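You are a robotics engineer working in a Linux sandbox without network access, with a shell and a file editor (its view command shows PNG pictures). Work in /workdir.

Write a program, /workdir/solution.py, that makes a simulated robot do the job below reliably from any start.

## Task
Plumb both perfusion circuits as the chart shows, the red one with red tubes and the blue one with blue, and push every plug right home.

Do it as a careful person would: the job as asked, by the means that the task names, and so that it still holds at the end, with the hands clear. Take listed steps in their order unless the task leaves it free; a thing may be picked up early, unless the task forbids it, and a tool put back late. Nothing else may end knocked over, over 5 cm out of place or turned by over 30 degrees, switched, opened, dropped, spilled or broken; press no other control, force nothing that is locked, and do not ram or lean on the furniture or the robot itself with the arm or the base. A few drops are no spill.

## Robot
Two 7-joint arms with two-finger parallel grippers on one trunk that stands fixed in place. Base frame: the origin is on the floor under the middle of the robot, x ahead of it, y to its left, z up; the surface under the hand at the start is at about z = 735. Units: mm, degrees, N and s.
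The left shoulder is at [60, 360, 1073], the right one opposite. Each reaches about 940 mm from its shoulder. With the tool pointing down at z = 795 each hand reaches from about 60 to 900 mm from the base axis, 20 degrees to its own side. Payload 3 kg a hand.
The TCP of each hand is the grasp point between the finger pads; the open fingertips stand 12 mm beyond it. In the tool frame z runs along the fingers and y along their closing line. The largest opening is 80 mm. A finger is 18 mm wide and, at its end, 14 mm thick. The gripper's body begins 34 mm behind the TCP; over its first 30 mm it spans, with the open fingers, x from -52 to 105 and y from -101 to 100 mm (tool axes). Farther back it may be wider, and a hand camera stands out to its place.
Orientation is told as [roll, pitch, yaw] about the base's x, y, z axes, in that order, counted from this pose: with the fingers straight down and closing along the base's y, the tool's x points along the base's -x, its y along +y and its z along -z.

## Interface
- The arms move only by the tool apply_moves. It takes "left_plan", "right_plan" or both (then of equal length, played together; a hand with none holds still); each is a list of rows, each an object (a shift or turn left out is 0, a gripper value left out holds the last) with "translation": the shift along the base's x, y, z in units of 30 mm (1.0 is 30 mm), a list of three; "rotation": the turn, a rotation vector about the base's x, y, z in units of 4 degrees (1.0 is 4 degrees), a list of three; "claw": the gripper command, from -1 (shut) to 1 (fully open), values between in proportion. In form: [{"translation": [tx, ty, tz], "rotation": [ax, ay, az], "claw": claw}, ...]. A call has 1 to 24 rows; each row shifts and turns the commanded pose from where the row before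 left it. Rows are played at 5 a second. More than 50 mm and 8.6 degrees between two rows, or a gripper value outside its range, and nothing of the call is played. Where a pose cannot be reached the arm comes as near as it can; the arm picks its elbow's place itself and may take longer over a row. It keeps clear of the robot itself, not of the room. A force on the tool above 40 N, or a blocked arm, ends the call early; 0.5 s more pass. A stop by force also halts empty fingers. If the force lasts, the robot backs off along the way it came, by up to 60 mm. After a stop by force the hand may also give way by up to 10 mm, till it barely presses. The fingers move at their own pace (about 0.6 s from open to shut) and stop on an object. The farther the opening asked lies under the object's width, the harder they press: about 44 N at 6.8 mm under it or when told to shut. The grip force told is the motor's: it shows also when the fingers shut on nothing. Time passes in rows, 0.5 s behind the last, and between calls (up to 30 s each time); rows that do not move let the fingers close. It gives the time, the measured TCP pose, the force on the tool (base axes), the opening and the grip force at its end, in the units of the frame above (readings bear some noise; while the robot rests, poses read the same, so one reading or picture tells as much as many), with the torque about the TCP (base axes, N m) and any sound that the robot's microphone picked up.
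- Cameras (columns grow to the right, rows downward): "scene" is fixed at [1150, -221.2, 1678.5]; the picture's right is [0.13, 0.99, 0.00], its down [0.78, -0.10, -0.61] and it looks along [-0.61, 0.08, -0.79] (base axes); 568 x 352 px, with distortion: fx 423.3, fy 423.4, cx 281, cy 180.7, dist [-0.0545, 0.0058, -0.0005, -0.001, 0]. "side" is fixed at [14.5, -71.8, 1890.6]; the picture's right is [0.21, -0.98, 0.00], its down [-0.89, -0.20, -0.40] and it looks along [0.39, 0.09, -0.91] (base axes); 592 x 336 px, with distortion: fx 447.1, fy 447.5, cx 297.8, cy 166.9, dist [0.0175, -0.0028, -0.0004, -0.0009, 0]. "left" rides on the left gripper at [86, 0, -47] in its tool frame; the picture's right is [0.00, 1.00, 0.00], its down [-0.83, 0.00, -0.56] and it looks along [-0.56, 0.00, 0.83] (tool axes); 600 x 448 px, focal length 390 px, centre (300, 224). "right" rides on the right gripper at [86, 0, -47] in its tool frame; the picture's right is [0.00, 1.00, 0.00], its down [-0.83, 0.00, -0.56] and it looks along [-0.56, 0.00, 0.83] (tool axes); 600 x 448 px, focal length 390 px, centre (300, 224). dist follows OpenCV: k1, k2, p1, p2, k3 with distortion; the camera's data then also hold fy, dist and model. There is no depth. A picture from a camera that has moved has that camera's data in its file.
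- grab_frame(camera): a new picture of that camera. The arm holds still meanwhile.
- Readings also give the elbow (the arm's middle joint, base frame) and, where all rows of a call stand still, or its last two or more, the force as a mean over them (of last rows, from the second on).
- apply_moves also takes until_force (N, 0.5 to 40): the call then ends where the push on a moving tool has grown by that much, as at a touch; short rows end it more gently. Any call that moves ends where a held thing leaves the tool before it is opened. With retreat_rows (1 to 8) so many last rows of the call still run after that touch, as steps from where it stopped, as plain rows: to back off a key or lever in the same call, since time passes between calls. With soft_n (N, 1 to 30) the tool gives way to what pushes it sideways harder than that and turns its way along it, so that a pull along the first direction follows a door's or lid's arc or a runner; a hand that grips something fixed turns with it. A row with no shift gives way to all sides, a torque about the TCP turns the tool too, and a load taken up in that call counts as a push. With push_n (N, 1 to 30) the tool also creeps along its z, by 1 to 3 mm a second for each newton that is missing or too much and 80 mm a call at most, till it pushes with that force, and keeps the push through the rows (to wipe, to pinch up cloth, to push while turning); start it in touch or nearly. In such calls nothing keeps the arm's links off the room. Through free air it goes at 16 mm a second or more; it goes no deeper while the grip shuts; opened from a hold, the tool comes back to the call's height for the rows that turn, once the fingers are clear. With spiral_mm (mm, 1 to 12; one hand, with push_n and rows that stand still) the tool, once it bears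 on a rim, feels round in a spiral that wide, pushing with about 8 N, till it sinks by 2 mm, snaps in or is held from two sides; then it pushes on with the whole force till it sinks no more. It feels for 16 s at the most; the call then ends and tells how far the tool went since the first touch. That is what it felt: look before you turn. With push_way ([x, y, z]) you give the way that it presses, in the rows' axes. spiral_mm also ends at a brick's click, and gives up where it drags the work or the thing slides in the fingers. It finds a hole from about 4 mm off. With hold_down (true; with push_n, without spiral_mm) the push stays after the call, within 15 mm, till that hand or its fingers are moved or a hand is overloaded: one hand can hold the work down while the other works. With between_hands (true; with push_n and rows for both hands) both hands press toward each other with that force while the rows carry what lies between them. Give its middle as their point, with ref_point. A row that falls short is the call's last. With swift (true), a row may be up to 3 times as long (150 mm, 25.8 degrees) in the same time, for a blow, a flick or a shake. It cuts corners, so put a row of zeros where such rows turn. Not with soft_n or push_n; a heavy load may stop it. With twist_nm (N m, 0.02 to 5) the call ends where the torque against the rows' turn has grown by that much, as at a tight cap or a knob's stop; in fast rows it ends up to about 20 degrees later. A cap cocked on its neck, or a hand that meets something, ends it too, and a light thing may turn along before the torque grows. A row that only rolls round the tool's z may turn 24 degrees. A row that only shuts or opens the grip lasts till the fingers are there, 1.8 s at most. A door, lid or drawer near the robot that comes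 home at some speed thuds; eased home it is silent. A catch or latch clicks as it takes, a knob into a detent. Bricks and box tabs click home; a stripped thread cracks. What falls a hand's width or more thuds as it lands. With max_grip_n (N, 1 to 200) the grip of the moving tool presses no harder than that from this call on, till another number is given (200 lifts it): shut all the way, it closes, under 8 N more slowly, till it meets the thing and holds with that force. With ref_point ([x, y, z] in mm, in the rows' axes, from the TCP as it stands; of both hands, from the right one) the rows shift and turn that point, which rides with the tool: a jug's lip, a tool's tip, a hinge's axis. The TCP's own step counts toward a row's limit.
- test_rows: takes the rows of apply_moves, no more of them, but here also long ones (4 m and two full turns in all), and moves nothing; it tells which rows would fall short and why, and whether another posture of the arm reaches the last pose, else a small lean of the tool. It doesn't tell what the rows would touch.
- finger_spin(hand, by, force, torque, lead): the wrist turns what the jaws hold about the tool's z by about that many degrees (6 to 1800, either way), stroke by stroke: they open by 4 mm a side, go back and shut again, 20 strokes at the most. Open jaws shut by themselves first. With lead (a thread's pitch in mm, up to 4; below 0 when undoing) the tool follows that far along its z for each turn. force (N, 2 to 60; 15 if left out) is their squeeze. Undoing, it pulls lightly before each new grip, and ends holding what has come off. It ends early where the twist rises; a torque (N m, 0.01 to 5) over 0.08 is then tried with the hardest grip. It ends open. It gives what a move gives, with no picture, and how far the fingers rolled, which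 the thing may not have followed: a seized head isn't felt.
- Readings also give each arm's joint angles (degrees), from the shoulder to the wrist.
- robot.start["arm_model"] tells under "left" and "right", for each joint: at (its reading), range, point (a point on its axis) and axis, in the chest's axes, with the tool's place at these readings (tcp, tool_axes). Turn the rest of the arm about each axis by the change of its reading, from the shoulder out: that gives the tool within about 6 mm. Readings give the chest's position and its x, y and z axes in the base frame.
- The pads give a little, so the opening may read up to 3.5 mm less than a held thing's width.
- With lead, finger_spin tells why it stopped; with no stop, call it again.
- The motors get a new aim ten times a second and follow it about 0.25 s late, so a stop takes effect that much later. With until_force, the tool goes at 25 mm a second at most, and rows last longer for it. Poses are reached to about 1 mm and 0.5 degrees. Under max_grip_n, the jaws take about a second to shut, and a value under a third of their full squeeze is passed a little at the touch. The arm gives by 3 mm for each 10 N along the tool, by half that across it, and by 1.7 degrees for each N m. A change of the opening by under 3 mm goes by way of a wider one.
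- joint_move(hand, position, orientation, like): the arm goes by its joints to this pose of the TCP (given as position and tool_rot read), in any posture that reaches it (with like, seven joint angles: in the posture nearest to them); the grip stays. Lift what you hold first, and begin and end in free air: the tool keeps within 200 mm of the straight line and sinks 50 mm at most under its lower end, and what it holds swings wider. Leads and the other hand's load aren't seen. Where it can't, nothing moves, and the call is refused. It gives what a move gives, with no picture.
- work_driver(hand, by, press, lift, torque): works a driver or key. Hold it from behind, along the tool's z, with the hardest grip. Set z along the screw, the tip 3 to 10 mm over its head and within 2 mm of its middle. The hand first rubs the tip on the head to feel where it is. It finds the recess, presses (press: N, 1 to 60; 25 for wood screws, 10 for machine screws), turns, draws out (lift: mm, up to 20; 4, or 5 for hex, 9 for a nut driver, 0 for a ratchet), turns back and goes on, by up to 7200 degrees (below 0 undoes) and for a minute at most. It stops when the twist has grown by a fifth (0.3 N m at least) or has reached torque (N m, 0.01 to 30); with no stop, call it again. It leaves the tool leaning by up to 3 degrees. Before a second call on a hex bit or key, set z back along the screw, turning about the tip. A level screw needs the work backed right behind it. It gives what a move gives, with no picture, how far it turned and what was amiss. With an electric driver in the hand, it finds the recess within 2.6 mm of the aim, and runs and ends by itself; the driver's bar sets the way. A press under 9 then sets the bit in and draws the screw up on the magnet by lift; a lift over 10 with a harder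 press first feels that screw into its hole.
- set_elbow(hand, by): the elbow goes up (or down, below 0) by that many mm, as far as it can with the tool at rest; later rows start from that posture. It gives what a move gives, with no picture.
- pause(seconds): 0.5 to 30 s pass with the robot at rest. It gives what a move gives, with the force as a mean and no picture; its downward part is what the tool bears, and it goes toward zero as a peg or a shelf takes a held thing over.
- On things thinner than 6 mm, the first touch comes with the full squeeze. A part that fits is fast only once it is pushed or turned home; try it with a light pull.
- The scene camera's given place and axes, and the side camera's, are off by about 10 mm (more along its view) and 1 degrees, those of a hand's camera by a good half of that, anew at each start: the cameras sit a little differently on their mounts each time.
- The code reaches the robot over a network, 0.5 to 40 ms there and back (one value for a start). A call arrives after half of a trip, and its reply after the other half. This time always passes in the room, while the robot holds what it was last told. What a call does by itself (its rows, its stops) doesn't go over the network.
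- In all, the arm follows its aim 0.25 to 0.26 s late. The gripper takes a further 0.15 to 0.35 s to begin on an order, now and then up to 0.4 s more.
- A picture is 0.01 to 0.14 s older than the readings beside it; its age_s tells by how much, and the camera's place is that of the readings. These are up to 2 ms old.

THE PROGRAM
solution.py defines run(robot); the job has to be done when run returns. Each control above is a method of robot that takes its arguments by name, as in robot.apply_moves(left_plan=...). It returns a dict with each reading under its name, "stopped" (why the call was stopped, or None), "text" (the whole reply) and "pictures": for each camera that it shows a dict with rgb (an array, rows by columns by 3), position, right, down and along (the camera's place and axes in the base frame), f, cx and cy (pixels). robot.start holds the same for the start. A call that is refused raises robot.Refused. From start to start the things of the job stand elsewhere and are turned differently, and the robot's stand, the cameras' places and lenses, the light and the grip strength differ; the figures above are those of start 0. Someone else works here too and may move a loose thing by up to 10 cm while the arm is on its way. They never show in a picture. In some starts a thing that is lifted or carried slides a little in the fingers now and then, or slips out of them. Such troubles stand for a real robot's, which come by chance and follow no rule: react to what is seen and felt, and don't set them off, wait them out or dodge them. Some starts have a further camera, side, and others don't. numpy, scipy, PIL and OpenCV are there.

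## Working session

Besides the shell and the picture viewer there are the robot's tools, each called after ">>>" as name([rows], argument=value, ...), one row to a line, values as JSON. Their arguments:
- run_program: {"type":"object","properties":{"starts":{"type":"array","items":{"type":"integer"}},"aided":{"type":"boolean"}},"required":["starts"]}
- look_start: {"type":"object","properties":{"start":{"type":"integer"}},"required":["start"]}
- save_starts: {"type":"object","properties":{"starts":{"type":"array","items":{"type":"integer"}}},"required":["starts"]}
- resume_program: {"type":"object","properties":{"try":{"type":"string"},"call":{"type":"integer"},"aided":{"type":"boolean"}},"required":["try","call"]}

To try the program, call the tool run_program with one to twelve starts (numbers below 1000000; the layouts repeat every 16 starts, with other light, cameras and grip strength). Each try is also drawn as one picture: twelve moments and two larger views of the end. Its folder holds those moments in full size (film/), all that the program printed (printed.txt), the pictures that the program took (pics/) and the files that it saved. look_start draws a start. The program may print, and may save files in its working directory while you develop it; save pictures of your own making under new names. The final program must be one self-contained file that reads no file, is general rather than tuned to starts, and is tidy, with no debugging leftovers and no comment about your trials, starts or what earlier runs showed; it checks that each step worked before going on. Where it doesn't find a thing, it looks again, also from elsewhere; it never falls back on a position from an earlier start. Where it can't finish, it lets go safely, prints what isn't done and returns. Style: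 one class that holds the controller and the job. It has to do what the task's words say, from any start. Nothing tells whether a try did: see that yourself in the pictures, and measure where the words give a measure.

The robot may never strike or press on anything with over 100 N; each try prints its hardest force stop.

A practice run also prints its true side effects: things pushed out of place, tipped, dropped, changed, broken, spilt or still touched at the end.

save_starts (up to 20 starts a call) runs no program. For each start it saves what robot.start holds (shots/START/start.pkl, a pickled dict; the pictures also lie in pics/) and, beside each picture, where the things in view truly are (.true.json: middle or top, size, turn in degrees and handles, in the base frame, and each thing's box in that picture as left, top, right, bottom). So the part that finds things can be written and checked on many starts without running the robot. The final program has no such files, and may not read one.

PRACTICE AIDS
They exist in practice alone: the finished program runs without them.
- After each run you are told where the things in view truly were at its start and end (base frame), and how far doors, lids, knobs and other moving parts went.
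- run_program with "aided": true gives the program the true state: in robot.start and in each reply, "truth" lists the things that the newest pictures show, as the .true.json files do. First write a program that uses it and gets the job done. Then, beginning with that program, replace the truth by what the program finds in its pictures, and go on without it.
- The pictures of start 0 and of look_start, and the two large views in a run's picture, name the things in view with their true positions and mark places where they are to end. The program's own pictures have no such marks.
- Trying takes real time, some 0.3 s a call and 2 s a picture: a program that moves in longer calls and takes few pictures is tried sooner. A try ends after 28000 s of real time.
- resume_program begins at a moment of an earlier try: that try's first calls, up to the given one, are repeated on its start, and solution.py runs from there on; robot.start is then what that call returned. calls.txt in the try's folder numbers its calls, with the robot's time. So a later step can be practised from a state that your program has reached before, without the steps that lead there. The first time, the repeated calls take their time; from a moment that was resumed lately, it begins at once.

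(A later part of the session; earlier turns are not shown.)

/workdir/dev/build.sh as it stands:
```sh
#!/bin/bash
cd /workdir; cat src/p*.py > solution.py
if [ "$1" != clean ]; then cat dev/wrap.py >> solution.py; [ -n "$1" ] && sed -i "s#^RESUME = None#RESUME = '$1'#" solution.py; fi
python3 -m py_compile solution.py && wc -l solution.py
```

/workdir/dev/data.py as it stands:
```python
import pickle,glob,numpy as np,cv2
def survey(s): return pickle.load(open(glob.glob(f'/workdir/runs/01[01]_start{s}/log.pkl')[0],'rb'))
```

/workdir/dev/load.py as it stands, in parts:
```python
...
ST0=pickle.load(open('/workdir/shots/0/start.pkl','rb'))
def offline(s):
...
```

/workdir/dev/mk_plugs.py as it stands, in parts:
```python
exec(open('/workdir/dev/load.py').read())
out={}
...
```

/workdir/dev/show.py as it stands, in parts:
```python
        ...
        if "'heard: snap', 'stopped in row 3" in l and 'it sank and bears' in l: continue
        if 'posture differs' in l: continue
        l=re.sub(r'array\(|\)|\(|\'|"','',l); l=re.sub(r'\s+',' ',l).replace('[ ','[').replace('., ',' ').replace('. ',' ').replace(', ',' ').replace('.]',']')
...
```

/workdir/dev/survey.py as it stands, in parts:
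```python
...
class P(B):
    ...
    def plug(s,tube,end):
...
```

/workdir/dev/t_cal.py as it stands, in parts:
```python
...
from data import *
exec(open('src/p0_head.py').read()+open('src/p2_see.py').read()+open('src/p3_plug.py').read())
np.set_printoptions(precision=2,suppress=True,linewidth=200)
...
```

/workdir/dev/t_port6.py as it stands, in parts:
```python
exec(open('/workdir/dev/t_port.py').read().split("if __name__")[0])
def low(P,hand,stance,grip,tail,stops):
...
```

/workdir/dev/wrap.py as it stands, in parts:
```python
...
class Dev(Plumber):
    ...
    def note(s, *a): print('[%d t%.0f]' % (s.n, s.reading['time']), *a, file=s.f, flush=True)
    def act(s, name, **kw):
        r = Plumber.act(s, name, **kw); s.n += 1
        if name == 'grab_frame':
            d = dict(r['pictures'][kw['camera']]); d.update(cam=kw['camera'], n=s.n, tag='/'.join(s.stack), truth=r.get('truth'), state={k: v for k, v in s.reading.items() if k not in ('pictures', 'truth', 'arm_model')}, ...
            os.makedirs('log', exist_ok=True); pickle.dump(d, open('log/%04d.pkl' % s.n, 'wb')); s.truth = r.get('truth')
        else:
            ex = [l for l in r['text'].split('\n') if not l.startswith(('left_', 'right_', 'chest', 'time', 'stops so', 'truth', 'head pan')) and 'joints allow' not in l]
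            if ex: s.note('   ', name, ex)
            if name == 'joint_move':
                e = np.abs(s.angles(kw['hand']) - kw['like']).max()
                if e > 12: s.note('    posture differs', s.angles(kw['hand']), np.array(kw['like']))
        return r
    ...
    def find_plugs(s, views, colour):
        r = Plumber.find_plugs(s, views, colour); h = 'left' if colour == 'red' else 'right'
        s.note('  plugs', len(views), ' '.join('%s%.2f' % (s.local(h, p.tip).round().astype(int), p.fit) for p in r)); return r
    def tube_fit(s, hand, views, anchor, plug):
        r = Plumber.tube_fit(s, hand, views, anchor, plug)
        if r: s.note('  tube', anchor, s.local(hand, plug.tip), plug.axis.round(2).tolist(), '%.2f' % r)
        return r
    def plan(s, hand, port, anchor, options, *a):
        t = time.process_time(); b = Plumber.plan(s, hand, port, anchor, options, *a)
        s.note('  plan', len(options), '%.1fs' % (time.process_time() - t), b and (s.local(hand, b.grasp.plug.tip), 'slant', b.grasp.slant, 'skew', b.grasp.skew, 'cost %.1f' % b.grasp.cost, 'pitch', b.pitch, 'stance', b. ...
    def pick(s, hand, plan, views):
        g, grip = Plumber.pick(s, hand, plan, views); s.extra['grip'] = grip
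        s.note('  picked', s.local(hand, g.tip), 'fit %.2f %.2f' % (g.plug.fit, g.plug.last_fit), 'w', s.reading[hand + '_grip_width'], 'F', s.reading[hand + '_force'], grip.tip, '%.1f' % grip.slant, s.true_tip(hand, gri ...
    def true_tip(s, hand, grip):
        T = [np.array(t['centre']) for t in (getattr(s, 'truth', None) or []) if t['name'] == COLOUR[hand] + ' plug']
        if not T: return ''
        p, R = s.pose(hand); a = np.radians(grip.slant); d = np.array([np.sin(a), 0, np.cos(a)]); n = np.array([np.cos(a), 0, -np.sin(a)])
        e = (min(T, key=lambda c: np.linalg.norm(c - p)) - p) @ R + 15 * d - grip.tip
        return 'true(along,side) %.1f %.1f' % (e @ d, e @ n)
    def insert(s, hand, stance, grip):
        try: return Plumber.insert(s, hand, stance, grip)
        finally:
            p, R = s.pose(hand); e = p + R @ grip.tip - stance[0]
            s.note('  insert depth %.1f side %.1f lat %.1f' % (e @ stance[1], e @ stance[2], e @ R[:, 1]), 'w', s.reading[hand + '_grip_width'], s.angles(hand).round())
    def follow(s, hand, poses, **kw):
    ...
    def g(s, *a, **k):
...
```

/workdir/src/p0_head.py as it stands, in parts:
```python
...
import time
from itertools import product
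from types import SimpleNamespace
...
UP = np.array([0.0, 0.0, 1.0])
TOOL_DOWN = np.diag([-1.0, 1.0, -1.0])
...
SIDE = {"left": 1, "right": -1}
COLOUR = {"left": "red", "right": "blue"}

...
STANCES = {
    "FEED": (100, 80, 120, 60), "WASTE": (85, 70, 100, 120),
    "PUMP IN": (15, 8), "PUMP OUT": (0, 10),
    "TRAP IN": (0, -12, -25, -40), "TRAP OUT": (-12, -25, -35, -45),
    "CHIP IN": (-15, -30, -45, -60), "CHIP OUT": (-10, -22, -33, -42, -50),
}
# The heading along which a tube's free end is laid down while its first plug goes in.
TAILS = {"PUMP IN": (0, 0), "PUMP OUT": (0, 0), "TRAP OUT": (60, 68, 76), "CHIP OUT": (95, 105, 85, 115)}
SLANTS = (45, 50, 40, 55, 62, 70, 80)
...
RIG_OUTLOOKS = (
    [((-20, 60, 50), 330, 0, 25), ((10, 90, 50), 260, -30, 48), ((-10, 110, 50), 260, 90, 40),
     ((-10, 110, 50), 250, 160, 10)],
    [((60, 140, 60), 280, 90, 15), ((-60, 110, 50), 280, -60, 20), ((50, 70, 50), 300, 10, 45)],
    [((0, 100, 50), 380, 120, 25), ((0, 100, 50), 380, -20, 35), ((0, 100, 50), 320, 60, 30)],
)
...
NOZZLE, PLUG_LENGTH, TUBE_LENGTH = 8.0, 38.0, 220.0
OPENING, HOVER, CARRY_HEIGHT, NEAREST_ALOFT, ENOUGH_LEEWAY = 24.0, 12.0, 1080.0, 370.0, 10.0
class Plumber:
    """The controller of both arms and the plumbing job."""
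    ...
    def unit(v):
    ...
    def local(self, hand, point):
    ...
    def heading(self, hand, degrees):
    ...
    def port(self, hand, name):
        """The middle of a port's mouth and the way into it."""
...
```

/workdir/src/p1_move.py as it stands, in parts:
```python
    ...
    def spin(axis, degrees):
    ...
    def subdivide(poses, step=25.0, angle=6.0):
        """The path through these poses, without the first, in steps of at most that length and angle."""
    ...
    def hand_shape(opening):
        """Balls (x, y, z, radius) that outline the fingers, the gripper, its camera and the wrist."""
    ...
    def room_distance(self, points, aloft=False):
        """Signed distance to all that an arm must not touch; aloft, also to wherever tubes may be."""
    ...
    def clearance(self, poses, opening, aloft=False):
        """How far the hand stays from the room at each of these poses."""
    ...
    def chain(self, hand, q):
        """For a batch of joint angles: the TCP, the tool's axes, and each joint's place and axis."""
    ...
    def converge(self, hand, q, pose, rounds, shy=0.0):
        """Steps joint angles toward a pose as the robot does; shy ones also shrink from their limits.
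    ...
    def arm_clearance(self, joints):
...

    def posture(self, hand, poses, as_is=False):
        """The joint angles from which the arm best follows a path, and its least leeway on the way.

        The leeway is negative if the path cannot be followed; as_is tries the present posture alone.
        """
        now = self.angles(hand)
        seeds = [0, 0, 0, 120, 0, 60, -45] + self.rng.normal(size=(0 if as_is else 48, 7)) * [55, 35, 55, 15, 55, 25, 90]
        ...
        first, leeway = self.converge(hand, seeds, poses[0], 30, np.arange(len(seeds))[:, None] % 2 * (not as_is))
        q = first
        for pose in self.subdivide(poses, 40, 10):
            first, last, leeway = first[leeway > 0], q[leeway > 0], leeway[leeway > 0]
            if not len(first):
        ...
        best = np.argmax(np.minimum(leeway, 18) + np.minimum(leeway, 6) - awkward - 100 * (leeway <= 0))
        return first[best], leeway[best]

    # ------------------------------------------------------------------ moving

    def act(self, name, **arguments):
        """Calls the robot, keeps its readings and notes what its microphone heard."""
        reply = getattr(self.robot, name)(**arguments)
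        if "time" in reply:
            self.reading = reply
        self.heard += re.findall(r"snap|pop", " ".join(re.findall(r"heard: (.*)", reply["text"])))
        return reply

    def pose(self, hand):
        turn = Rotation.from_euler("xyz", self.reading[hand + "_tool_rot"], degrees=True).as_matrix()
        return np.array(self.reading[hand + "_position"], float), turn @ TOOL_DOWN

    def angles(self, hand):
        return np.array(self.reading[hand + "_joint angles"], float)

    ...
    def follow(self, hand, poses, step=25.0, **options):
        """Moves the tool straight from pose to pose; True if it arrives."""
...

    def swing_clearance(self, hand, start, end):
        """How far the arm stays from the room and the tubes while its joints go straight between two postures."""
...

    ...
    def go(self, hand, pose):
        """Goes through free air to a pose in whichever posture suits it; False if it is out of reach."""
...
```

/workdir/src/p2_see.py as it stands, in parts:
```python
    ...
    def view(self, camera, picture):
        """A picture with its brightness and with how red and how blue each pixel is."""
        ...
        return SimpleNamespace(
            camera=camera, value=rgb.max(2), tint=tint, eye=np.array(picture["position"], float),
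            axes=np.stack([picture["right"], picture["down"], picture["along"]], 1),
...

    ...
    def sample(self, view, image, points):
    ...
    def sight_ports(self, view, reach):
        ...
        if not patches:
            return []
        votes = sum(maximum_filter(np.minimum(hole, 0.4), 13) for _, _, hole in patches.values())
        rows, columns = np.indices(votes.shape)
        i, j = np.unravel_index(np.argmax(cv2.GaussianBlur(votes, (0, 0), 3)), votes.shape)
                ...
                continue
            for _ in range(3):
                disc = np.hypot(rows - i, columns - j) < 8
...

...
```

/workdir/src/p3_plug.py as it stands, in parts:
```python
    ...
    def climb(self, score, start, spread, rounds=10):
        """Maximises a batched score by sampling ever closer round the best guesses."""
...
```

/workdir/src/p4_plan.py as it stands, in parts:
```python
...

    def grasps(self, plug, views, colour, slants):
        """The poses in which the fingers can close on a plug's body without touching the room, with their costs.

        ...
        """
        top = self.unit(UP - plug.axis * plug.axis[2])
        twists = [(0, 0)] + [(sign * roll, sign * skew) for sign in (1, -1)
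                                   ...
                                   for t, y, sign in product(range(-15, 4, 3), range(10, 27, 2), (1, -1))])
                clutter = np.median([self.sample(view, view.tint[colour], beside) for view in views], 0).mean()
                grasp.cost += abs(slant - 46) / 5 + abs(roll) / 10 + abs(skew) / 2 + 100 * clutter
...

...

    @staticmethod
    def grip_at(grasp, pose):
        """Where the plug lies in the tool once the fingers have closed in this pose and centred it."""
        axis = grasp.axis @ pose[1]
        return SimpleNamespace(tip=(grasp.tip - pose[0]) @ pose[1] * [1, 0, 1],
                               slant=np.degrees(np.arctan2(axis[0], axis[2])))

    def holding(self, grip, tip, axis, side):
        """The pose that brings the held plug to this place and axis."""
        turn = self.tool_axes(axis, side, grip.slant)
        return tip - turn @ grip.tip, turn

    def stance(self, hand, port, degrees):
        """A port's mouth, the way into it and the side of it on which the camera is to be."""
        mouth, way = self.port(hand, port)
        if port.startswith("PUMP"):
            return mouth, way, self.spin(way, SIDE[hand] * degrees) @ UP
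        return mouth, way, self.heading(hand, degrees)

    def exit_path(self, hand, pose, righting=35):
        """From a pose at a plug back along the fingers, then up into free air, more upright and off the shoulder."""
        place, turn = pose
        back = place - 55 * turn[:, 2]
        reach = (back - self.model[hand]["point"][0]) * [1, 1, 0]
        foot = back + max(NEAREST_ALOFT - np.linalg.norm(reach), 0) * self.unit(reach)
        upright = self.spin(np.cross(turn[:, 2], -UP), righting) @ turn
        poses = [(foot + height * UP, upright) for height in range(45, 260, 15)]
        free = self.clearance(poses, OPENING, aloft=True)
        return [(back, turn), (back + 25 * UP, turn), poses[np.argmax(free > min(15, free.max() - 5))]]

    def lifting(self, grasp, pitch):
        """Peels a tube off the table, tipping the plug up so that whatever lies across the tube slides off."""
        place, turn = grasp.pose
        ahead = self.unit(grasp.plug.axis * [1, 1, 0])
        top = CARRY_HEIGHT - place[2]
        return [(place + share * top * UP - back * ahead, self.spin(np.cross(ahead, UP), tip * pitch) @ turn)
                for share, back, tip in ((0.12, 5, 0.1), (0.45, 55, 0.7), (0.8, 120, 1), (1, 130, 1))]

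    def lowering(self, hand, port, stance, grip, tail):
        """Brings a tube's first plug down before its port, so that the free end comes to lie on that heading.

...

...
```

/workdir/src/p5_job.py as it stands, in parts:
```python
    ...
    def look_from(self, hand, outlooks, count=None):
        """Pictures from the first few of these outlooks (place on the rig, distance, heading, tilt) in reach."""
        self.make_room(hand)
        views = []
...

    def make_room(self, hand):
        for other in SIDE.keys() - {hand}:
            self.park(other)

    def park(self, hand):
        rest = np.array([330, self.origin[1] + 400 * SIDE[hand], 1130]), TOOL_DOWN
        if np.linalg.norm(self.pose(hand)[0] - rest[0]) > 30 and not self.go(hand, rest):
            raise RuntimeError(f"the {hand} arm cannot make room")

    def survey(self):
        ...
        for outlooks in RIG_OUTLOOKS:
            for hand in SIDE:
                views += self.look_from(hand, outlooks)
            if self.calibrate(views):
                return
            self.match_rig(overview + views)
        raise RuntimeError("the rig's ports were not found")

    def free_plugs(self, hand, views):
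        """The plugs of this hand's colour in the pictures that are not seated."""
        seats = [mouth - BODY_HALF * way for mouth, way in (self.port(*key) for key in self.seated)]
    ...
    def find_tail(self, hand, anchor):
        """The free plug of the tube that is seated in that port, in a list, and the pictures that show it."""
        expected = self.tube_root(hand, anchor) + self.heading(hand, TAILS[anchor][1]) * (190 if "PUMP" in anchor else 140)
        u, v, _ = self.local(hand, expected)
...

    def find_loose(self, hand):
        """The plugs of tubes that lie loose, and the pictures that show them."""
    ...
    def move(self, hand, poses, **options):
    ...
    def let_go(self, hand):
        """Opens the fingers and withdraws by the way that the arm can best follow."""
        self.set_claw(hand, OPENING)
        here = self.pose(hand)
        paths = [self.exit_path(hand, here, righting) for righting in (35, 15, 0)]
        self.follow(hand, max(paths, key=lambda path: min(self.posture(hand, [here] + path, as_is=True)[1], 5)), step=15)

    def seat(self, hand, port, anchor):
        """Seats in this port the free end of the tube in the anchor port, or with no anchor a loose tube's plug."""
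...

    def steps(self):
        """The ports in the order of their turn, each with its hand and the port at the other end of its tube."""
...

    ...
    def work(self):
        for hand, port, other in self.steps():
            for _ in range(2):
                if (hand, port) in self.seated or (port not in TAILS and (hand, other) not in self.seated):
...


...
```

```bash
cd /workdir && python3 - <<'EOF'
p='src/p1_move.py'; s=open(p).read()
a=s.index('    def swing_clearance('); b=s.index('    def go(')
s=s[:a]+'''    def waypost(self, hand, goal, first_try):
        """A posture by way of which the joints can swing to the goal with the arm clear of the room and the tubes."""
        now, (low, high) = self.angles(hand), self.model[hand]["range"].T
        other_hand = self.pose(OTHER[hand])[0]

        def sweep(vias):
            q = np.concatenate([np.linspace(now, vias, 10, False, axis=1), np.linspace(vias, goal, 11, axis=1)], 1)
            tcp, tool, joints, _ = self.chain(hand, q.reshape(-1, 7))
            inside = tcp - np.minimum(tcp[0], tcp[-1]) + 50
            gaps = np.min([self.clearance(zip(tcp, tool), 40, aloft=True), self.arm_clearance(joints) + 10,
                           inside[:, 0], inside[:, 2], np.linalg.norm(tcp - other_hand, axis=1) - 280], axis=0)
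            return gaps.reshape(len(q), -1), np.linalg.norm(np.diff(q, axis=1), axis=2)

        def score(vias):
            gaps, strides = sweep(vias)
            cramped = np.maximum(12 - np.minimum(vias - low, high - vias), 0).sum(1)
            return -(strides * (1 + np.maximum(12 - gaps[:, 1:], 0))).sum(1) - 100 * cramped

        via = (now + goal) / 2
        if first_try and sweep(via[None])[0].min() > 5:
            return None
        via = self.climb(score, via + self.rng.normal(size=7) * 25 * (not first_try), [30] * 7, 6 if first_try else 3)
        gaps = sweep(via[None])[0][0]
        if gaps.min() < min(gaps[0], gaps[-1], 0) - 10:
            raise Setback("there is no free way for the arm")
        return via

    def swing(self, hand, goal, pose=None):
        """Moves the joints straight to these angles, in stages short enough to keep the tool on its way."""
        now = self.angles(hand)
        stages = np.linspace(now, goal, int(np.abs(goal - now)[:6].max() / 80) + 2)[1:]
        poses = list(zip(*self.chain(hand, stages)[:2]))
        for like, (place, turn) in zip(stages, poses[:-1] + [pose or poses[-1]]):
            tool_rot = Rotation.from_matrix(turn @ TOOL_DOWN).as_euler("xyz", degrees=True)
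            reply = self.act("joint_move", hand=hand, position=place.tolist(), orientation=tool_rot.tolist(),
                             like=like.tolist())
            self.aim[hand] = self.pose(hand) if reply["stopped"] else (place, turn)
            if reply["stopped"]:
                raise Halted("the arm was stopped on its way")

    def travel(self, hand, pose, q):
        """Goes through free air to a pose in that posture."""
        for attempt in range(5):
            try:
                via = self.waypost(hand, q, attempt == 0)
                if via is not None:
                    self.swing(hand, via)
                return self.swing(hand, q, pose)
            except (Setback, self.robot.Refused):
                continue
        raise RuntimeError("there is no free way for the arm")

'''+s[b:]
s=s.replace('''            raise Setback("there is no free way for the arm")
        return via
''','''            return []
        return [via, goal]
''').replace('''        if first_try and sweep(via[None])[0].min() > 5:
            return None
''','''        if first_try and sweep(via[None])[0].min() > 5:
            return [goal]
''').replace('raise Halted(','raise RuntimeError(').replace('''    def waypost(self, hand, goal, first_try):
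        """A posture by way of which the joints can swing to the goal with the arm clear of the room and the tubes."""''','''    def route(self, hand, goal, first_try):
        """The postures through which the joints can swing to the goal clear of the room and the tubes, if any."""''')
a=s.index('        for attempt in range(5):'); b=s.index('    def go(')
s=s[:a]+'''        for attempt in range(5):
            with suppress(self.robot.Refused):
                route = self.route(hand, q, attempt == 0)
                for via in route[:-1]:
                    self.swing(hand, via)
                if route:
                    return self.swing(hand, q, pose)
        raise RuntimeError("there is no free way for the arm")

'''+s[b:]
open(p,'w').write(s)
p='src/p0_head.py'; s=open(p).read()
s=s.replace('from itertools import product','from contextlib import suppress\nfrom functools import cache\nfrom itertools import product').replace('COLOUR = {','OTHER = {"left": "right", "right": "left"}\nCOLOUR = {')
open(p,'w').write(s)
p='src/p5_job.py'; s=open(p).read()
s=s.replace('''    def make_room(self, hand):
        for other in SIDE.keys() - {hand}:
            self.park(other)

''','').replace('self.make_room(hand)','self.park(OTHER[hand])')
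open(p,'w').write(s)
p='dev/wrap.py'; s=open(p).read()
s=s.replace('''        r = Plumber.act(s, name, **kw); s.n += 1
''','''        try: r = Plumber.act(s, name, **kw); s.n += 1
        except s.robot.Refused as e: s.note('REFUSED', name, str(e)[:300], s.angles(kw.get('hand', 'left')).round(), np.round(kw.get('like', 0))); raise
''')
open(p,'w').write(s)
EOF
python3 --version
cat > dev/t_exit.py <<'EOF'
exec(open('/workdir/dev/load.py').read())
for h,q in(('left',[-74,-47,147,125,136,-24,-42]),('right',[104,37,-57,145,-109,24,-182]),('right',[-50,-63,134,142,138,-10,-25]),('left',[-75,-58,133,123,144,-12,-54])):
    P=offline(16); P.origin=np.array([475,-50,735.]); P.seated={(h,'TRAP IN')}; P.reading=dict(P.reading); P.reading[h+'_joint angles']=q
    o=OTHER[h]; P.reading[o+'_position']=[330,-50+400*SIDE[o],1130]
    tcp,tool,_,_=P.chain(h,np.array([q],float)); here=(tcp[0],tool[0]); print(h,tcp[0])
    print([round(P.posture(h,[here]+P.exit_path(h,here,r),True)[1]) for r in(35,15,0,-15)],[ (P.exit_path(h,here,r)[-1][0]-here[0]).round() for r in(35,0)],round(P.posture(h,[here]+P.exit_path(h,here)[:2],True)[1]))
    qq=np.array([q],float)
    for pose in P.subdivide([here]+P.exit_path(h,here,0),20): qq,l=P.converge(h,qq,pose,4)
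    print(qq,l)
    qq=np.array([q],float)
    for pose in P.subdivide([here]+P.exit_path(h,here)[:2],20): qq,l=P.converge(h,qq,pose,4)
    P.reading[h+'_joint angles']=qq[0]
    rest=np.array([330,-50+400*SIDE[h],1130]),TOOL_DOWN; goal,_=P.posture(h,[rest]); t=time.time()
    for first in(True,False):
        r=P.route(h,goal,first); print(qq[0],r,time.time()-t)
        if len(r)==2:
            Q=np.r_[np.linspace(qq[0],r[0],6,False),np.linspace(r[0],goal,7)]; tcp,tool,_,_=P.chain(h,Q); print(tcp.T.round(),P.clearance(zip(tcp,tool),40,True).round())
EOF
python3 dev/t_exit.py
```

```text
Python 3.13.15
left [351.9  38.4 796.1]
[-1, -1, -1, -1] [array([-34.,  -9., 147.]), array([-34.,  -9., 147.])] 0
[[-64.9 -24.4 138.2 127.5 141.7 -33.  -58.5]] [-1.]
[-71.3 -34.9 147.3 128.1 137.  -33.  -46.2] [array([ -7.3,  10.6,  14.2,  93.9,  50.5,   8.5, -64. ]), array([  1.8, -54.7,   0.3, 154.8,   0.2,  79.9,   1.9])] 1.0629806518554688
[[ 318.  421.  508.  591.  674.  751.  811.  750.  678.  596.  509.  419.  330.]
 [  28.  -45.  -51.    7.  106.  219.  328.  293.  277.  278.  294.  319.  350.]
 [ 862. 1009. 1170. 1300. 1369. 1375. 1335. 1333. 1312. 1276. 1232. 1182. 1130.]] [-35.  53. 190. 276. 293. 265. 237. 256. 287. 283. 239. 155.  77.]
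[-71.3 -34.9 147.3 128.1 137.  -33.  -46.2] [array([-20. ,   8. ,  12.3, 110.1,  71.7, -10.3, -66.3]), array([  1.8, -54.7,   0.3, 154.8,   0.2,  79.9,   1.9])] 1.5590322017669678
[[ 318.  429.  524.  606.  671.  713.  724.  710.  666.  598.  513.  421.  330.]
 [  28.    6.   46.  142.  276.  425.  574.  489.  413.  357.  328.  327.  350.]
 [ 862.  994. 1124. 1219. 1261. 1252. 1212. 1246. 1254. 1239. 1208. 1169. 1130.]] [-35.  39. 153. 234. 227. 221. 198. 220. 225. 256. 236. 156.  77.]
right [ 436.4 -127.7  803.2]
[-1, -1, -1, -1] [array([-45.,  11., 150.]), array([-45.,  11., 180.])] 10
[[ 164.    33.9 -125.9  163.3  -72.5   25.1 -209. ]] [-1.]
[ 122.9   19.5  -71.5  154.9  -97.8   33.7 -199. ] [array([ 116. ,  -55.2,  -68.8,   76. ,  -96.8,   31.8, -177.5]), array([-14.1, -51.6,  -3.4, 153.2,  -2.7,  78.4, -15.7])] 0.9961287975311279
[[ 392.  431.  483.  548.  624.  700.  761.  679.  592.  518.  458.  400.  330.]
 [-117.   10.   82.   78.  -10. -172. -388. -462. -486. -480. -465. -457. -450.]
 [ 858.  953. 1095. 1260. 1412. 1519. 1553. 1557. 1533. 1473. 1376. 1255. 1130.]] [-66.  -9. 124. 268. 299. 347. 211. 134. 121. 116. 130. 160.  94.]
[ 122.9   19.5  -71.5  154.9  -97.8   33.7 -199. ] [array([  87.8,  -29.7,  -43.3,   70.7,  -52.3,   50.5, -138. ]), array([-14.1, -51.6,  -3.4, 153.2,  -2.7,  78.4, -15.7])] 1.4945523738861084
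[[ 392.  447.  505.  556.  591.  594.  553.  556.  539.  506.  460.  401.  330.]
 [-117.   -8.   59.   67.    8. -116. -293. -326. -359. -389. -416. -438. -450.]
 [ 858.  945. 1077. 1242. 1422. 1592. 1729. 1642. 1549. 1449. 1343. 1236. 1130.]] [-66. -17. 102. 260. 333. 425. 295. 278. 230. 198. 181. 174.  94.]
right [ 350.4 -138.3  796.9]
[-1, -1, -1, -1] [array([-20.,  31., 154.]), array([-20.,  31., 154.])] 11
[[-43.3 -29.1 119.1 144.6 130.2 -33.  -40.6]] [-1.]
[-45.1 -47.2 131.  146.5 136.2 -21.6 -28.7] [array([ 24.1, -50.9, -29.1, 140.3,  23.4,  -2.3, -48.6]), array([-23.3, -51.6,   3.7, 153.2,   3. ,  78.4, -21.6])] 1.0115041732788086
[[ 309.  393.  432.  443.  448.  463.  495.  491.  481.  462.  431.  387.  330.]
 [-127.  -67.  -59. -113. -223. -369. -516. -480. -454. -439. -436. -442. -450.]
 [ 856. 1005. 1178. 1338. 1449. 1487. 1441. 1406. 1356. 1297. 1235. 1177. 1130.]] [-28.  25. 173. 168. 238. 222.  79. 109. 133. 149. 156. 133.  94.]
[-45.1 -47.2 131.  146.5 136.2 -21.6 -28.7] [array([ -8.4, -38.5,   3.8, 131. ,  71.6,  -5.5, -56.1]), array([-23.3, -51.6,   3.7, 153.2,   3. ,  78.4, -21.6])] 1.5156793594360352
[[ 309.  387.  448.  491.  514.  518.  504.  516.  514.  496.  459.  403.  330.]
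 [-127.  -83.  -80. -124. -213. -339. -488. -458. -433. -418. -417. -429. -450.]
 [ 856.  965. 1096. 1228. 1344. 1427. 1466. 1436. 1385. 1319. 1248. 1182. 1130.]] [-28.   5. 107. 169. 185. 247. 123. 144. 160. 171. 172. 142.  94.]
left [455.5  90.4 797.6]
[-1, -1, 0, 2] [array([-38., -10., 144.]), array([-38., -10., 174.])] 11
[[-64.2 -27.1 122.4 129.  137.1 -32.8 -65.3]] [0.2]
[-68.4 -45.9 129.7 128.4 142.5 -19.6 -56.7] [array([-24.9,   5.7, -21.9, 104. ,  46.7,  18.2, -38.9]), array([  1.8, -54.7,   0.3, 154.8,   0.2,  79.9,   1.9])] 0.9929091930389404
[[ 418.  538.  618.  663.  672.  635.  547.  579.  578.  544.  484.  408.  330.]
 [  80.   66.  152.  317.  520.  719.  886.  763.  637.  521.  430.  372.  350.]
 [ 861. 1053. 1231. 1345. 1373. 1334. 1270. 1266. 1256. 1236. 1206. 1170. 1130.]] [-64.  82. 241. 235. 266. 317. 272. 284. 288. 275. 218. 145.  77.]
[-68.4 -45.9 129.7 128.4 142.5 -19.6 -56.7] [array([-22.7,  16.3, -12.5,  87.3, 100.8,  12.6, -65.6]), array([  1.8, -54.7,   0.3, 154.8,   0.2,  79.9,   1.9])] 1.4923584461212158
[[ 418.  521.  605.  672.  713.  716.  680.  692.  670.  612.  526.  426.  330.]
 [  80.   39.  103.  257.  456.  655.  821.  702.  573.  458.  375.  339.  350.]
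 [ 861. 1045. 1222. 1338. 1369. 1337. 1291. 1326. 1330. 1304. 1254. 1191. 1130.]] [-64.  81. 243. 249. 276. 253. 266. 303. 290. 286. 251. 160.  77.]
```

```bash
cd /workdir && python3 - <<'EOF'
p='src/p1_move.py'; s=open(p).read()
a=s.index('        def sweep(vias):'); b=s.index('    def swing(')
s=s[:a]+'''        def sweep(vias):
            q = np.concatenate([np.linspace(now, vias, 12, False, axis=1), np.linspace(vias, goal, 13, axis=1)], 1)
            tcp, tool, joints, _ = self.chain(hand, q.reshape(-1, 7))
            box = np.c_[tcp - np.minimum(tcp[0], tcp[-1]) + [50, 200, 50], np.maximum(tcp[0], tcp[-1]) + 200 - tcp]
            gaps = np.min([self.clearance(zip(tcp, tool), 40, aloft=True), self.arm_clearance(joints) + 10,
                           box.min(1), np.linalg.norm(tcp - other_hand, axis=1) - 280], axis=0)
            places = np.concatenate([q, tcp.reshape(len(q), -1, 3) / 3], 2)
            return gaps.reshape(len(q), -1), np.linalg.norm(np.diff(places, axis=1), axis=2)

        def score(vias):
            gaps, strides = sweep(vias)
            intrusion = np.maximum(12 - gaps, 0)
            cramp = np.maximum(12 - np.minimum(vias - low, high - vias), 0).sum(1)
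            return -(strides * (1 + (intrusion[:, 1:] + intrusion[:, :-1]) / 4)).sum(1) - 100 * cramp

        via = (now + goal) / 2
        if first_try and sweep(via[None])[0].min() > 5:
            return [goal]
        via = self.climb(score, via + self.rng.normal(size=7) * 25 * (not first_try), [30] * 7, 7 if first_try else 4)
        gaps = sweep(via[None])[0][0]
        return [via, goal] if gaps.min() > min(gaps[0], gaps[-1], 0) - 10 else []

'''+s[b:]
a=s.index('    def posture('); b=s.index('        q = first\n')
s=s[:a]+'''    def posture(self, hand, poses):
        """The joint angles from which the arm best follows a path, and its least leeway (negative if it cannot)."""
        now = self.angles(hand)
        seeds = [0, 0, 0, 120, 0, 60, -45] + self.rng.normal(size=(48, 7)) * [55, 35, 55, 15, 55, 25, 90]
        seeds = np.clip(np.r_[[now] * 2, seeds], *self.model[hand]["range"].T)
        first, leeway = self.converge(hand, seeds, poses[0], 30, np.arange(len(seeds))[:, None] % 2)
'''+s[b:]
s=s.replace('''        return first[best], leeway[best]

''','''        return first[best], leeway[best]

    def reachable(self, hand, poses):
        """As much of a path as the arm can follow from its present posture, but its first leg in any case."""
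        q, steps = self.angles(hand)[None], self.subdivide([self.aim[hand]] + poses, 15)
        first_leg = len(self.subdivide([self.aim[hand], poses[0]], 15))
        for count, pose in enumerate(steps):
            q, (leeway,) = self.converge(hand, q, pose, 3)
            if leeway < 3 and count >= first_leg:
                return steps[:count]
        return steps

''')
open(p,'w').write(s)
p='src/p5_job.py'; s=open(p).read()
a=s.index('        here = self.pose(hand)\n        paths ='); b=s.index('    def seat(')
s=s[:a]+'''        paths = [self.exit_path(hand, self.pose(hand), righting) for righting in (35, 0)]
        self.follow(hand, max((self.reachable(hand, path) for path in paths),
                              key=lambda steps: min(steps[-1][0][2] - paths[0][-1][0][2], -1)))

'''+s[b:]
open(p,'w').write(s)
EOF
cat > dev/t_exit.py <<'EOF'
exec(open('/workdir/dev/load.py').read())
for h,q in(('left',[-74,-47,147,125,136,-24,-42]),('right',[104,37,-57,145,-109,24,-182]),('right',[-50,-63,134,142,138,-10,-25]),('left',[-75,-58,133,123,144,-12,-54])):
    P=offline(16); P.origin=np.array([475,-50,735.]); P.seated={(h,'TRAP IN')}; P.reading=dict(P.reading); P.reading[h+'_joint angles']=q
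    o=OTHER[h]; P.reading[o+'_position']=[330,-50+400*SIDE[o],1130]
    tcp,tool,_,_=P.chain(h,np.array([q],float)); here=P.aim[h]=(tcp[0],tool[0]); print(h,tcp[0])
    steps=max((P.reachable(h,P.exit_path(h,here,r)) for r in(35,0)),key=lambda s:s[-1][0][2])
    qq=np.array([q],float)
    for pose in steps: qq,l=P.converge(h,qq,pose,4)
    P.reading[h+'_joint angles']=qq[0]
    rest=np.array([330,-50+400*SIDE[h],1130]),TOOL_DOWN; goal,_=P.posture(h,[rest]); t=time.time()
    for first in(True,):
        r=P.route(h,goal,first); print(qq[0],r,time.time()-t)
        if len(r)==2:
            Q=np.r_[np.linspace(qq[0],r[0],6,False),np.linspace(r[0],goal,7)]; tcp,tool,_,_=P.chain(h,Q); print(tcp.T.round(),P.clearance(zip(tcp,tool),40,True).round())
EOF
python3 dev/t_exit.py
```

```text
left [351.9  38.4 796.1]
[-71.2 -39.  147.9 127.3 137.2 -30.7 -43.9] [array([ 26.1,  -5.2,  32. , 152.5,  73.8, -18. , -55.3]), array([  1.8, -54.7,   0.3, 154.8,   0.2,  79.9,   1.9])] 1.355177640914917
[[ 318.  357.  379.  396.  413.  424.  425.  449.  456.  448.  425.  386.  330.]
 [  29.    5.   -3.    5.   19.   34.   51.   57.   84.  130.  193.  269.  350.]
 [ 838.  936. 1019. 1069. 1079. 1052.  997. 1033. 1065. 1089. 1106. 1119. 1130.]] [-35.  10.  56. 102. 116.  98.  56.  94. 133. 158. 176. 135.  77.]
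right [ 436.4 -127.7  803.2]
[ 127.7   14.   -76.9  156.   -97.5   37.6 -202.8] [array([ 117.8,  -49.9,  -73.1,  129.5,  -54. ,   60.7, -189.2]), array([-14.1, -51.6,  -3.4, 153.2,  -2.7,  78.4, -15.7])] 1.2704463005065918
[[ 392.  404.  419.  438.  457.  478.  499.  506.  488.  452.  410.  368.  330.]
 [-117.  -78.  -52.  -38.  -36.  -44.  -62. -166. -258. -331. -384. -421. -450.]
 [ 872.  901.  936.  973. 1011. 1047. 1081. 1124. 1155. 1171. 1172. 1157. 1130.]] [-52. -30.  -5.  35.  74. 114. 153. 198. 225. 214. 158. 140.  94.]
right [ 350.4 -138.3  796.9]
[-44.7 -36.6 124.4 146.2 132.1 -28.8 -34.9] [array([-19.9, -28. ,  81.7, 159.9,  97.5, -18.1, -40.2]), array([-23.3, -51.6,   3.7, 153.2,   3. ,  78.4, -21.6])] 1.173490047454834
[[ 321.  342.  359.  374.  387.  397.  405.  452.  478.  480.  457.  407.  330.]
 [-116. -117. -122. -128. -137. -147. -158. -160. -184. -230. -295. -371. -450.]
 [ 911.  936.  958.  976.  990.  999. 1003. 1026. 1053. 1079. 1101. 1118. 1130.]] [-14.  11.  33.  24.  29.  40.  46.  79. 117. 153. 176. 141.  94.]
left [455.5  90.4 797.6]
[-65.5 -31.7 124.3 129.4 138.4 -29.1 -63.1] [array([-32. , -11.1,  75.8, 144.2,  94.7,  -5.2, -50.2]), array([  1.8, -54.7,   0.3, 154.8,   0.2,  79.9,   1.9])] 1.221992015838623
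[[ 418.  441.  460.  475.  487.  494.  497.  514.  508.  483.  442.  390.  330.]
 [  80.   80.   83.   89.   96.  104.  112.  117.  135.  169.  218.  280.  350.]
 [ 944.  976. 1002. 1018. 1024. 1019. 1005. 1034. 1064. 1091. 1112. 1126. 1130.]] [ -3.  26.  49.  66.  74.  74.  67.  98. 132. 160. 183. 135.  77.]
```

```bash
cd /workdir && cat > dev/t_touch.py <<'EOF'
exec(open('/workdir/dev/load.py').read())
def restore(run,n):
    f=max(x for x in glob.glob(f'/workdir/runs/{run}/state*.pkl') if int(x[-8:-4])<=n)
    P=Plumber(SimpleNamespace(start=ST0)); P.__dict__.update(pickle.load(open(f,'rb'))); return P
def pic(run,n): return pickle.load(open(f'/workdir/runs/{run}/log/%04d.pkl'%n,'rb'))
if __name__=='__main__':
  ims=[]
  for run,n in(('013_start34',183),('013_start42',202)):
    n=min((int(x[-8:-4]) for x in glob.glob(f'/workdir/runs/{run}/log/*')),key=lambda k:abs(k-n))
    P=restore(run,n); d=pic(run,n); P.reading=dict(P.reading); P.reading.update(d['state']); h=d['cam']; p,R=P.pose(h)
    b=P.hand_shape(24); pts=p+b[:,:3]@R.T; c=P.room_distance(pts)-b[:,3]; i=np.argsort(c)[:4]
    print(n,d['tag'],P.local(h,p),R[:,2].round(2).tolist()); print(np.c_[b[i],P.local(h,pts[i]),c[i]]); ims.append(d['rgb'])
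  cv2.imwrite('/workdir/v/m.png',np.hstack(ims)[...,::-1])
EOF
python3 dev/t_touch.py; sed -n 1,3p dev/t_touch.py >/dev/null; python3 - <<'EOF'
s=open('/workdir/dev/t_touch.py').read()
a=s.index('def restore'); b=s.index("if __name__")
open('/workdir/dev/load.py','a').write(s[a:b])
EOF
```

```text
183 pick [-160.   -12.    26.3] [-0.2, -0.05, -0.98]
[[  -9.   -12.    12.     0.  -151.2  -22.4   12.8    4.8]
 [  -9.    12.    12.     0.  -156.4    1.    12.6    4.8]
 [  -9.   -26.    12.     0.  -148.2  -36.1   12.9    4.9]
 [  -9.    26.    12.     0.  -159.4   14.7   12.5    6.3]]
202 pick [-167.3   63.2   24. ] [-0.24, -0.06, -0.97]
[[  -9.   -26.    12.     0.  -155.6   87.1   10.2    2.3]
 [  -9.   -12.    12.     0.  -158.8   73.5   10.2    4.4]
 [  -9.    12.    12.     0.  -164.4   50.1   10.2    9.6]
 [ -12.   -90.   -45.    13.  -124.6  145.5   64.8    9.8]]
```

View /workdir/v/m.png

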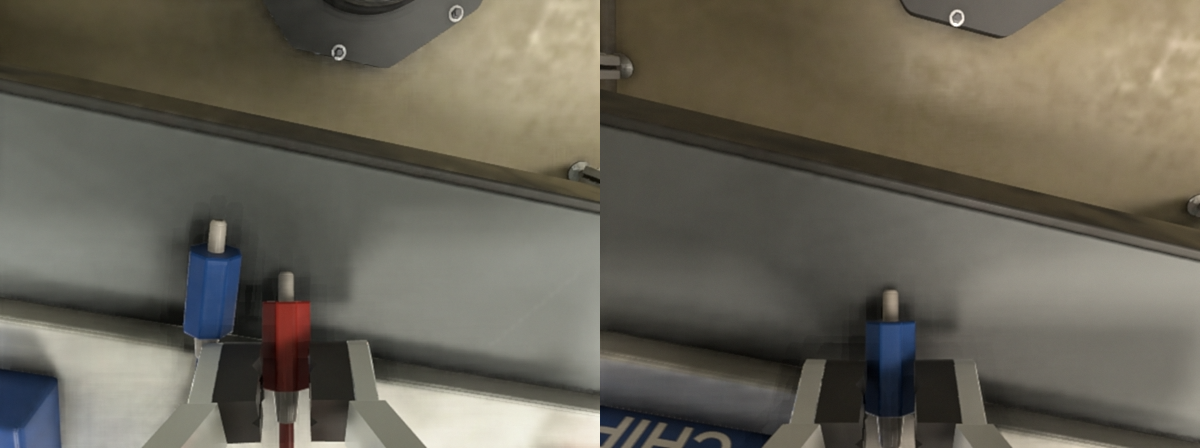

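```bash
cd /workdir && python3 - <<'EOF'
p='src/p4_plan.py'; s=open(p).read()
a=s.index('    def plan(')
s=s[:a]+'''    @staticmethod
    def choose(options, assess):
        """Assesses (cost, option) pairs, cheapest first; gives the plan with the best leeway for its cost, or None."""
        best = None
        for cost, option in sorted(options, key=lambda pair: pair[0])[:150]:
            if best and best.merit > ENOUGH_LEEWAY - cost - 2:
                break
            plan = assess(*option)
            if plan and plan.leeway > 1.5:
                plan.merit = min(plan.leeway, ENOUGH_LEEWAY) - cost
                best = plan if best is None or plan.merit > best.merit else best
        return best

    def taking(self, hand, grasp, onward):
        """The plan to come down to a grasp and go on along a path, or None if the way down is not free."""
        approach = self.exit_path(hand, grasp.pose)[::-1] + [grasp.pose]
        if self.clearance(self.subdivide(approach, 15), grasp.opening).min() < 0.5:
            return None
        q, leeway = self.posture(hand, approach + onward)
        return SimpleNamespace(grasp=grasp, approach=approach, q=q, leeway=leeway)

    def plan_lift(self, hand, grasps):
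        """The best of these grasps for lifting a loose tube, or None."""
        def assess(grasp, pitch):
            lift = self.lifting(grasp, pitch)
            free = self.clearance(self.subdivide([grasp.pose] + lift, 15), 12).min() > 1
            plan = self.taking(hand, grasp, lift) if free else None
            return plan and SimpleNamespace(**vars(plan), pitch=pitch)

        return self.choose([(grasp.cost + (45 - pitch) / 10, (grasp, pitch))
                            for grasp, pitch in product(grasps, (45, 25, 0))], assess)

    def plan_lowering(self, hand, port, grip):
        """The best way to bring a tube's first plug from aloft to its port, or None."""
        def assess(degrees, tail):
            stance = self.stance(hand, port, degrees)
            route = self.carrying(hand, stance, grip, [self.lowering(hand, stance, grip, tail)])
            if route:
                route.q, route.leeway = self.posture(hand, route.path + route.leaving)
            return route

        return self.choose([(i + j, (degrees, tail)) for (i, degrees), (j, tail)
                            in product(enumerate(STANCES[port]), enumerate(TAILS[port]))], assess)

    def plan_arch(self, hand, port, anchor, grasps):
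        """The best of these grasps from which the arm can bring a tube's second plug to its port, or None."""
        def assess(grasp, degrees):
            stance = self.stance(hand, port, degrees)
            grip = self.grip_at(grasp, grasp.pose)
            route = self.carrying(hand, stance, grip, self.arches(hand, anchor, stance, grip, grasp.pose))
            plan = route and self.taking(hand, grasp, route.path + route.leaving)
            return plan and SimpleNamespace(**vars(plan), stance=stance)

        return self.choose([(grasp.cost + 1.5 * i, (grasp, degrees))
                            for grasp, (i, degrees) in product(grasps, enumerate(STANCES[port]))], assess)
'''
a=s.index('    def lowering('); b=s.index('    @staticmethod\n    def choose')
s=s[:a]+'''    def lowering(self, hand, stance, grip, tail):
        """Brings a tube's first plug down before its port, so that the free end comes to lie on that heading.

        The tube trails behind the hand, which turns to its stance only once the table holds the free end.
        """
        mouth, way, side = stance
        if way[2] < -0.5:
            facing, stops = side, ((95, 280, 45, 1), (95, 100, 45, 1), (70, 70, 30, 0.7), (35, 50, 20, 0.3), (0, 30, 0, 0))
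        else:
            facing, stops = way, ((84, 290, 0, 1), (84, 50, 0, 1), (45, 30, 0, 0.5), (22, 8, 0, 0))
        out = self.heading(hand, tail)
        yaw = np.angle(complex(*-out[:2]) / complex(*facing[:2]), deg=True)
        poses = []
        for away, height, tilt, share in stops:
            lean = self.spin(np.cross(UP, out), tilt) @ self.spin(UP, share * yaw)
            poses.append(self.holding(grip, mouth + away * out + height * UP, lean @ way, lean @ side))
        return poses + [self.holding(grip, mouth - HOVER * way, way, side)]

    def arches(self, hand, anchor, stance, grip, start):
        """Ever higher paths that swing a tube's second plug round the seated end to its port, with the tube slack."""
        mouth, way, side = stance
        root, end = self.tube_root(hand, anchor), self.holding(grip, mouth - 30 * way, way, side)
        collar = grip.tip - PLUG_LENGTH * np.array([np.sin(np.radians(grip.slant)), 0, np.cos(np.radians(grip.slant))])
        first, last = (place + turn @ collar - root for place, turn in (start, end))
        flat_first, flat_last = complex(*first[:2]), complex(*last[:2])
        yaw = np.angle(complex(*end[1][:2, 1]) / complex(*start[1][:2, 1]), deg=True)
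        pitch = Rotation.from_matrix(self.spin(UP, -yaw) @ end[1] @ start[1].T).as_rotvec(degrees=True)
        share = np.linspace(0, 1, 13)[1:]
        left, turned = (1 - share) ** 2, share ** 2 * (3 - 2 * share)
        radius = abs(flat_last) + left * (abs(flat_first) - abs(flat_last))
        flat = radius * np.exp(1j * (np.angle(flat_first) + turned * np.angle(flat_last / flat_first)))
        turns = [self.spin(UP, part * yaw) @ self.spin(pitch, part) @ start[1] for part in turned]
        for rise in (35, 55, 80):
            height = last[2] + left * (first[2] - last[2]) + rise * np.sin(np.pi * share ** 0.7)
            if np.hypot(radius, height).max() < max(TUBE_LENGTH - 15, np.linalg.norm(first)):
                poses = [(root + at - turn @ collar, turn) for at, turn in zip(np.c_[flat.real, flat.imag, height], turns)]
                yield poses + [self.holding(grip, mouth - HOVER * way, way, side)]

    def tube_root(self, hand, port):
        """Where the tube leaves the plug that is seated in this port."""
        mouth, way = self.port(hand, port)
        return mouth - (PLUG_LENGTH - NOZZLE) * way

    def carrying(self, hand, stance, grip, paths, margin=0):
        """The first of these paths to a port that is free, with the way in and out again; else None."""
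        mouth, way, side = stance
        home = self.holding(grip, mouth + NOZZLE * way, way, side)
        leaving = [home] + self.exit_path(hand, home)[:2]
        if self.clearance([home] + self.subdivide(leaving, 10), OPENING).min() < 1 + margin:
            return None
        for path in paths:
            steps = self.subdivide(path, 15)
            tips = np.array([place + turn @ grip.tip for place, turn in steps])
            if self.clearance(steps, 12).min() > 3 + margin and self.room_distance(tips).min() > 6 + margin:
                return SimpleNamespace(stance=stance, path=path, leaving=leaving)
        return None

'''+s[b:]
s=s.replace('def grasps(self, plug, views, colour, slants):','def grasps(self, plug, views, slants):')
s=s.replace("self.sample(view, view.tint[colour], beside) for view in views]","self.sample(view, view.coloured, beside) for view in views]")
s=s.replace("top = self.unit(UP - plug.axis * plug.axis[2])","top = UP - 0.1 * self.turn[:, 0]\n        top = self.unit(top - plug.axis * (top @ plug.axis))")
open(p,'w').write(s)
p='src/p2_see.py'; s=open(p).read()
s=s.replace("camera=camera, value=rgb.max(2), tint=tint, eye=","camera=camera, value=rgb.max(2), tint=tint, coloured=np.maximum(*tint.values()),\n            eye=")
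open(p,'w').write(s)
p='src/p0_head.py'; s=open(p).read()
s=s.replace('"PUMP IN": (0, 0), "PUMP OUT": (0, 0),','"PUMP IN": (0,), "PUMP OUT": (7,),').replace('"TRAP OUT": (60, 68, 76)','"TRAP OUT": (66, 60, 76)')
open(p,'w').write(s)
p='src/p5_job.py'; s=open(p).read()
s=s.replace('TAILS[anchor][1]','TAILS[anchor][0]')
a=s.index('    def seat('); b=s.index('    def steps(')
s=s[:a]+'''    def seat_first(self, hand, port):
        """Seats a loose tube's plug in this port."""
        plugs, views = self.find_loose(hand)
        grasps = [grasp for plug in plugs for grasp in self.grasps(plug, views, SLANTS)]
        grips = {grasp.slant: self.grip_at(grasp, grasp.pose) for grasp in grasps}
        routes = cache(lambda slant: self.plan_lowering(hand, port, grips[slant]))
        plan = self.plan_lift(hand, grasps)
        while plan and not routes(plan.grasp.slant):
            grasps = [grasp for grasp in grasps if grasp.slant != plan.grasp.slant]
            plan = self.plan_lift(hand, grasps)
        if plan is None:
            raise RuntimeError("no plug can be brought there")
        grasp, grip = self.pick(hand, plan, views)
        self.move(hand, self.lifting(grasp, plan.pitch), step=15)
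        route = self.plan_lowering(hand, port, grip) or routes(grasp.slant)
        self.travel(hand, route.path[0], route.q)
        self.move(hand, route.path, step=18)
        self.insert(hand, route.stance, grip)

    def seat_second(self, hand, port, anchor):
        """Seats in this port the free end of the tube that is in the anchor port."""
        plugs, views = self.find_tail(hand, anchor)
        plan = self.plan_arch(hand, port, anchor, [grasp for plug in plugs for grasp in self.grasps(plug, views, SLANTS)])
        if plan is None:
            raise RuntimeError("no plug can be brought there")
        grasp, grip = self.pick(hand, plan, views)
        route = self.carrying(hand, plan.stance, grip, self.arches(hand, anchor, plan.stance, grip, grasp.pose), -2.5)
        if route is None:
            raise RuntimeError("there is no free way to the port")
        self.move(hand, route.path, step=18)
        self.insert(hand, plan.stance, grip)

    def seat(self, hand, port, anchor):
        if anchor:
            self.seat_second(hand, port, anchor)
        else:
            self.seat_first(hand, port)
        self.seated.add((hand, port))
        self.let_go(hand)

'''+s[b:]
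s=s.replace('for _ in range(2):','for _ in range(3):')
s=s.replace('''        for hand in SIDE:
            self.park(hand)

''','''        for hand in SIDE:
            self.inspect(hand)
        for hand in SIDE:
            self.park(hand)

    def inspect(self, hand):
        return self.look_from(hand, RIG_OUTLOOKS[0] + RIG_OUTLOOKS[1])

''')
open(p,'w').write(s)
p='dev/wrap.py'; s=open(p).read()
a=s.index('    def plan(s'); b=s.index('    def pick(s')
s=s[:a]+'''    def choose(s, options, assess):
        t = time.process_time(); b = Plumber.choose(options, assess); h = s.extra['step'][0]; d = ''
        if b and hasattr(b, 'grasp'): d = '%s sl%d sk%d c%.0f p%s' % (s.local(h, b.grasp.plug.tip).round(), b.grasp.slant, b.grasp.skew, b.grasp.cost, getattr(b, 'pitch', ''))
        if b and hasattr(b, 'stance'): d += ' st%.0f' % np.degrees(np.arctan2(b.stance[2][1] * SIDE[h], -b.stance[2][0] if b.stance[1][2] < -.5 else b.stance[2][2]))
        s.note('  plan %d %.0fs' % (len(options), time.process_time() - t), d, b and 'lee%.0f' % b.leeway); return b
'''+s[b:]
s=s.replace("""s.note('  picked', s.local(hand, g.tip), 'fit %.2f %.2f' % (g.plug.fit, g.plug.last_fit), 'w', s.reading[hand + '_grip_width'], 'F', s.reading[hand + '_force'], grip.tip, '%.1f' % grip.slant, s.true_tip(hand, grip))""","""s.note('  picked %.2f' % g.plug.last_fit, 'w', s.reading[hand + '_grip_width'], s.true_tip(hand, grip))""")
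s=s.replace("return 'true(along,side) %.1f %.1f' % (e @ d, e @ n)","return 'true %.1f %.1f' % (e @ d, e @ n) if np.linalg.norm(e) < 15 else ''")
s=s.replace("""s.note('  insert depth %.1f side %.1f lat %.1f' % (e @ stance[1], e @ stance[2], e @ R[:, 1]), 'w', s.reading[hand + '_grip_width'], s.angles(hand).round())""","""s.note('  in %.1f %.1f %.1f' % (e @ stance[1], e @ stance[2], e @ R[:, 1]), 'w', s.reading[hand + '_grip_width'])""")
s=s.replace("""s.note('  plugs', len(views), ' '.join('%s%.2f' % (s.local(h, p.tip).round().astype(int), p.fit) for p in r))""","""s.note('  plugs', len(views), len(r)); s.note('#', ' '.join('%s%.2f' % (s.local(h, p.tip).round().astype(int), p.fit) for p in r))""")
s=s.replace("""s.note('  tube', anchor, s.local(hand, plug.tip), plug.axis.round(2).tolist(), '%.2f' % r)""","""s.note('  tube', s.local(hand, plug.tip).round(), '%.2f/%.2f' % (r, plug.fit))""")
open(p,'w').write(s)
p='dev/show.py'; s=open(p).read()
s=s.replace("if 'posture differs' in l: continue","if 'posture differs' in l or '] # ' in l: continue")
open(p,'w').write(s)
EOF
dev/build.sh
```

```text
1065 solution.py
```

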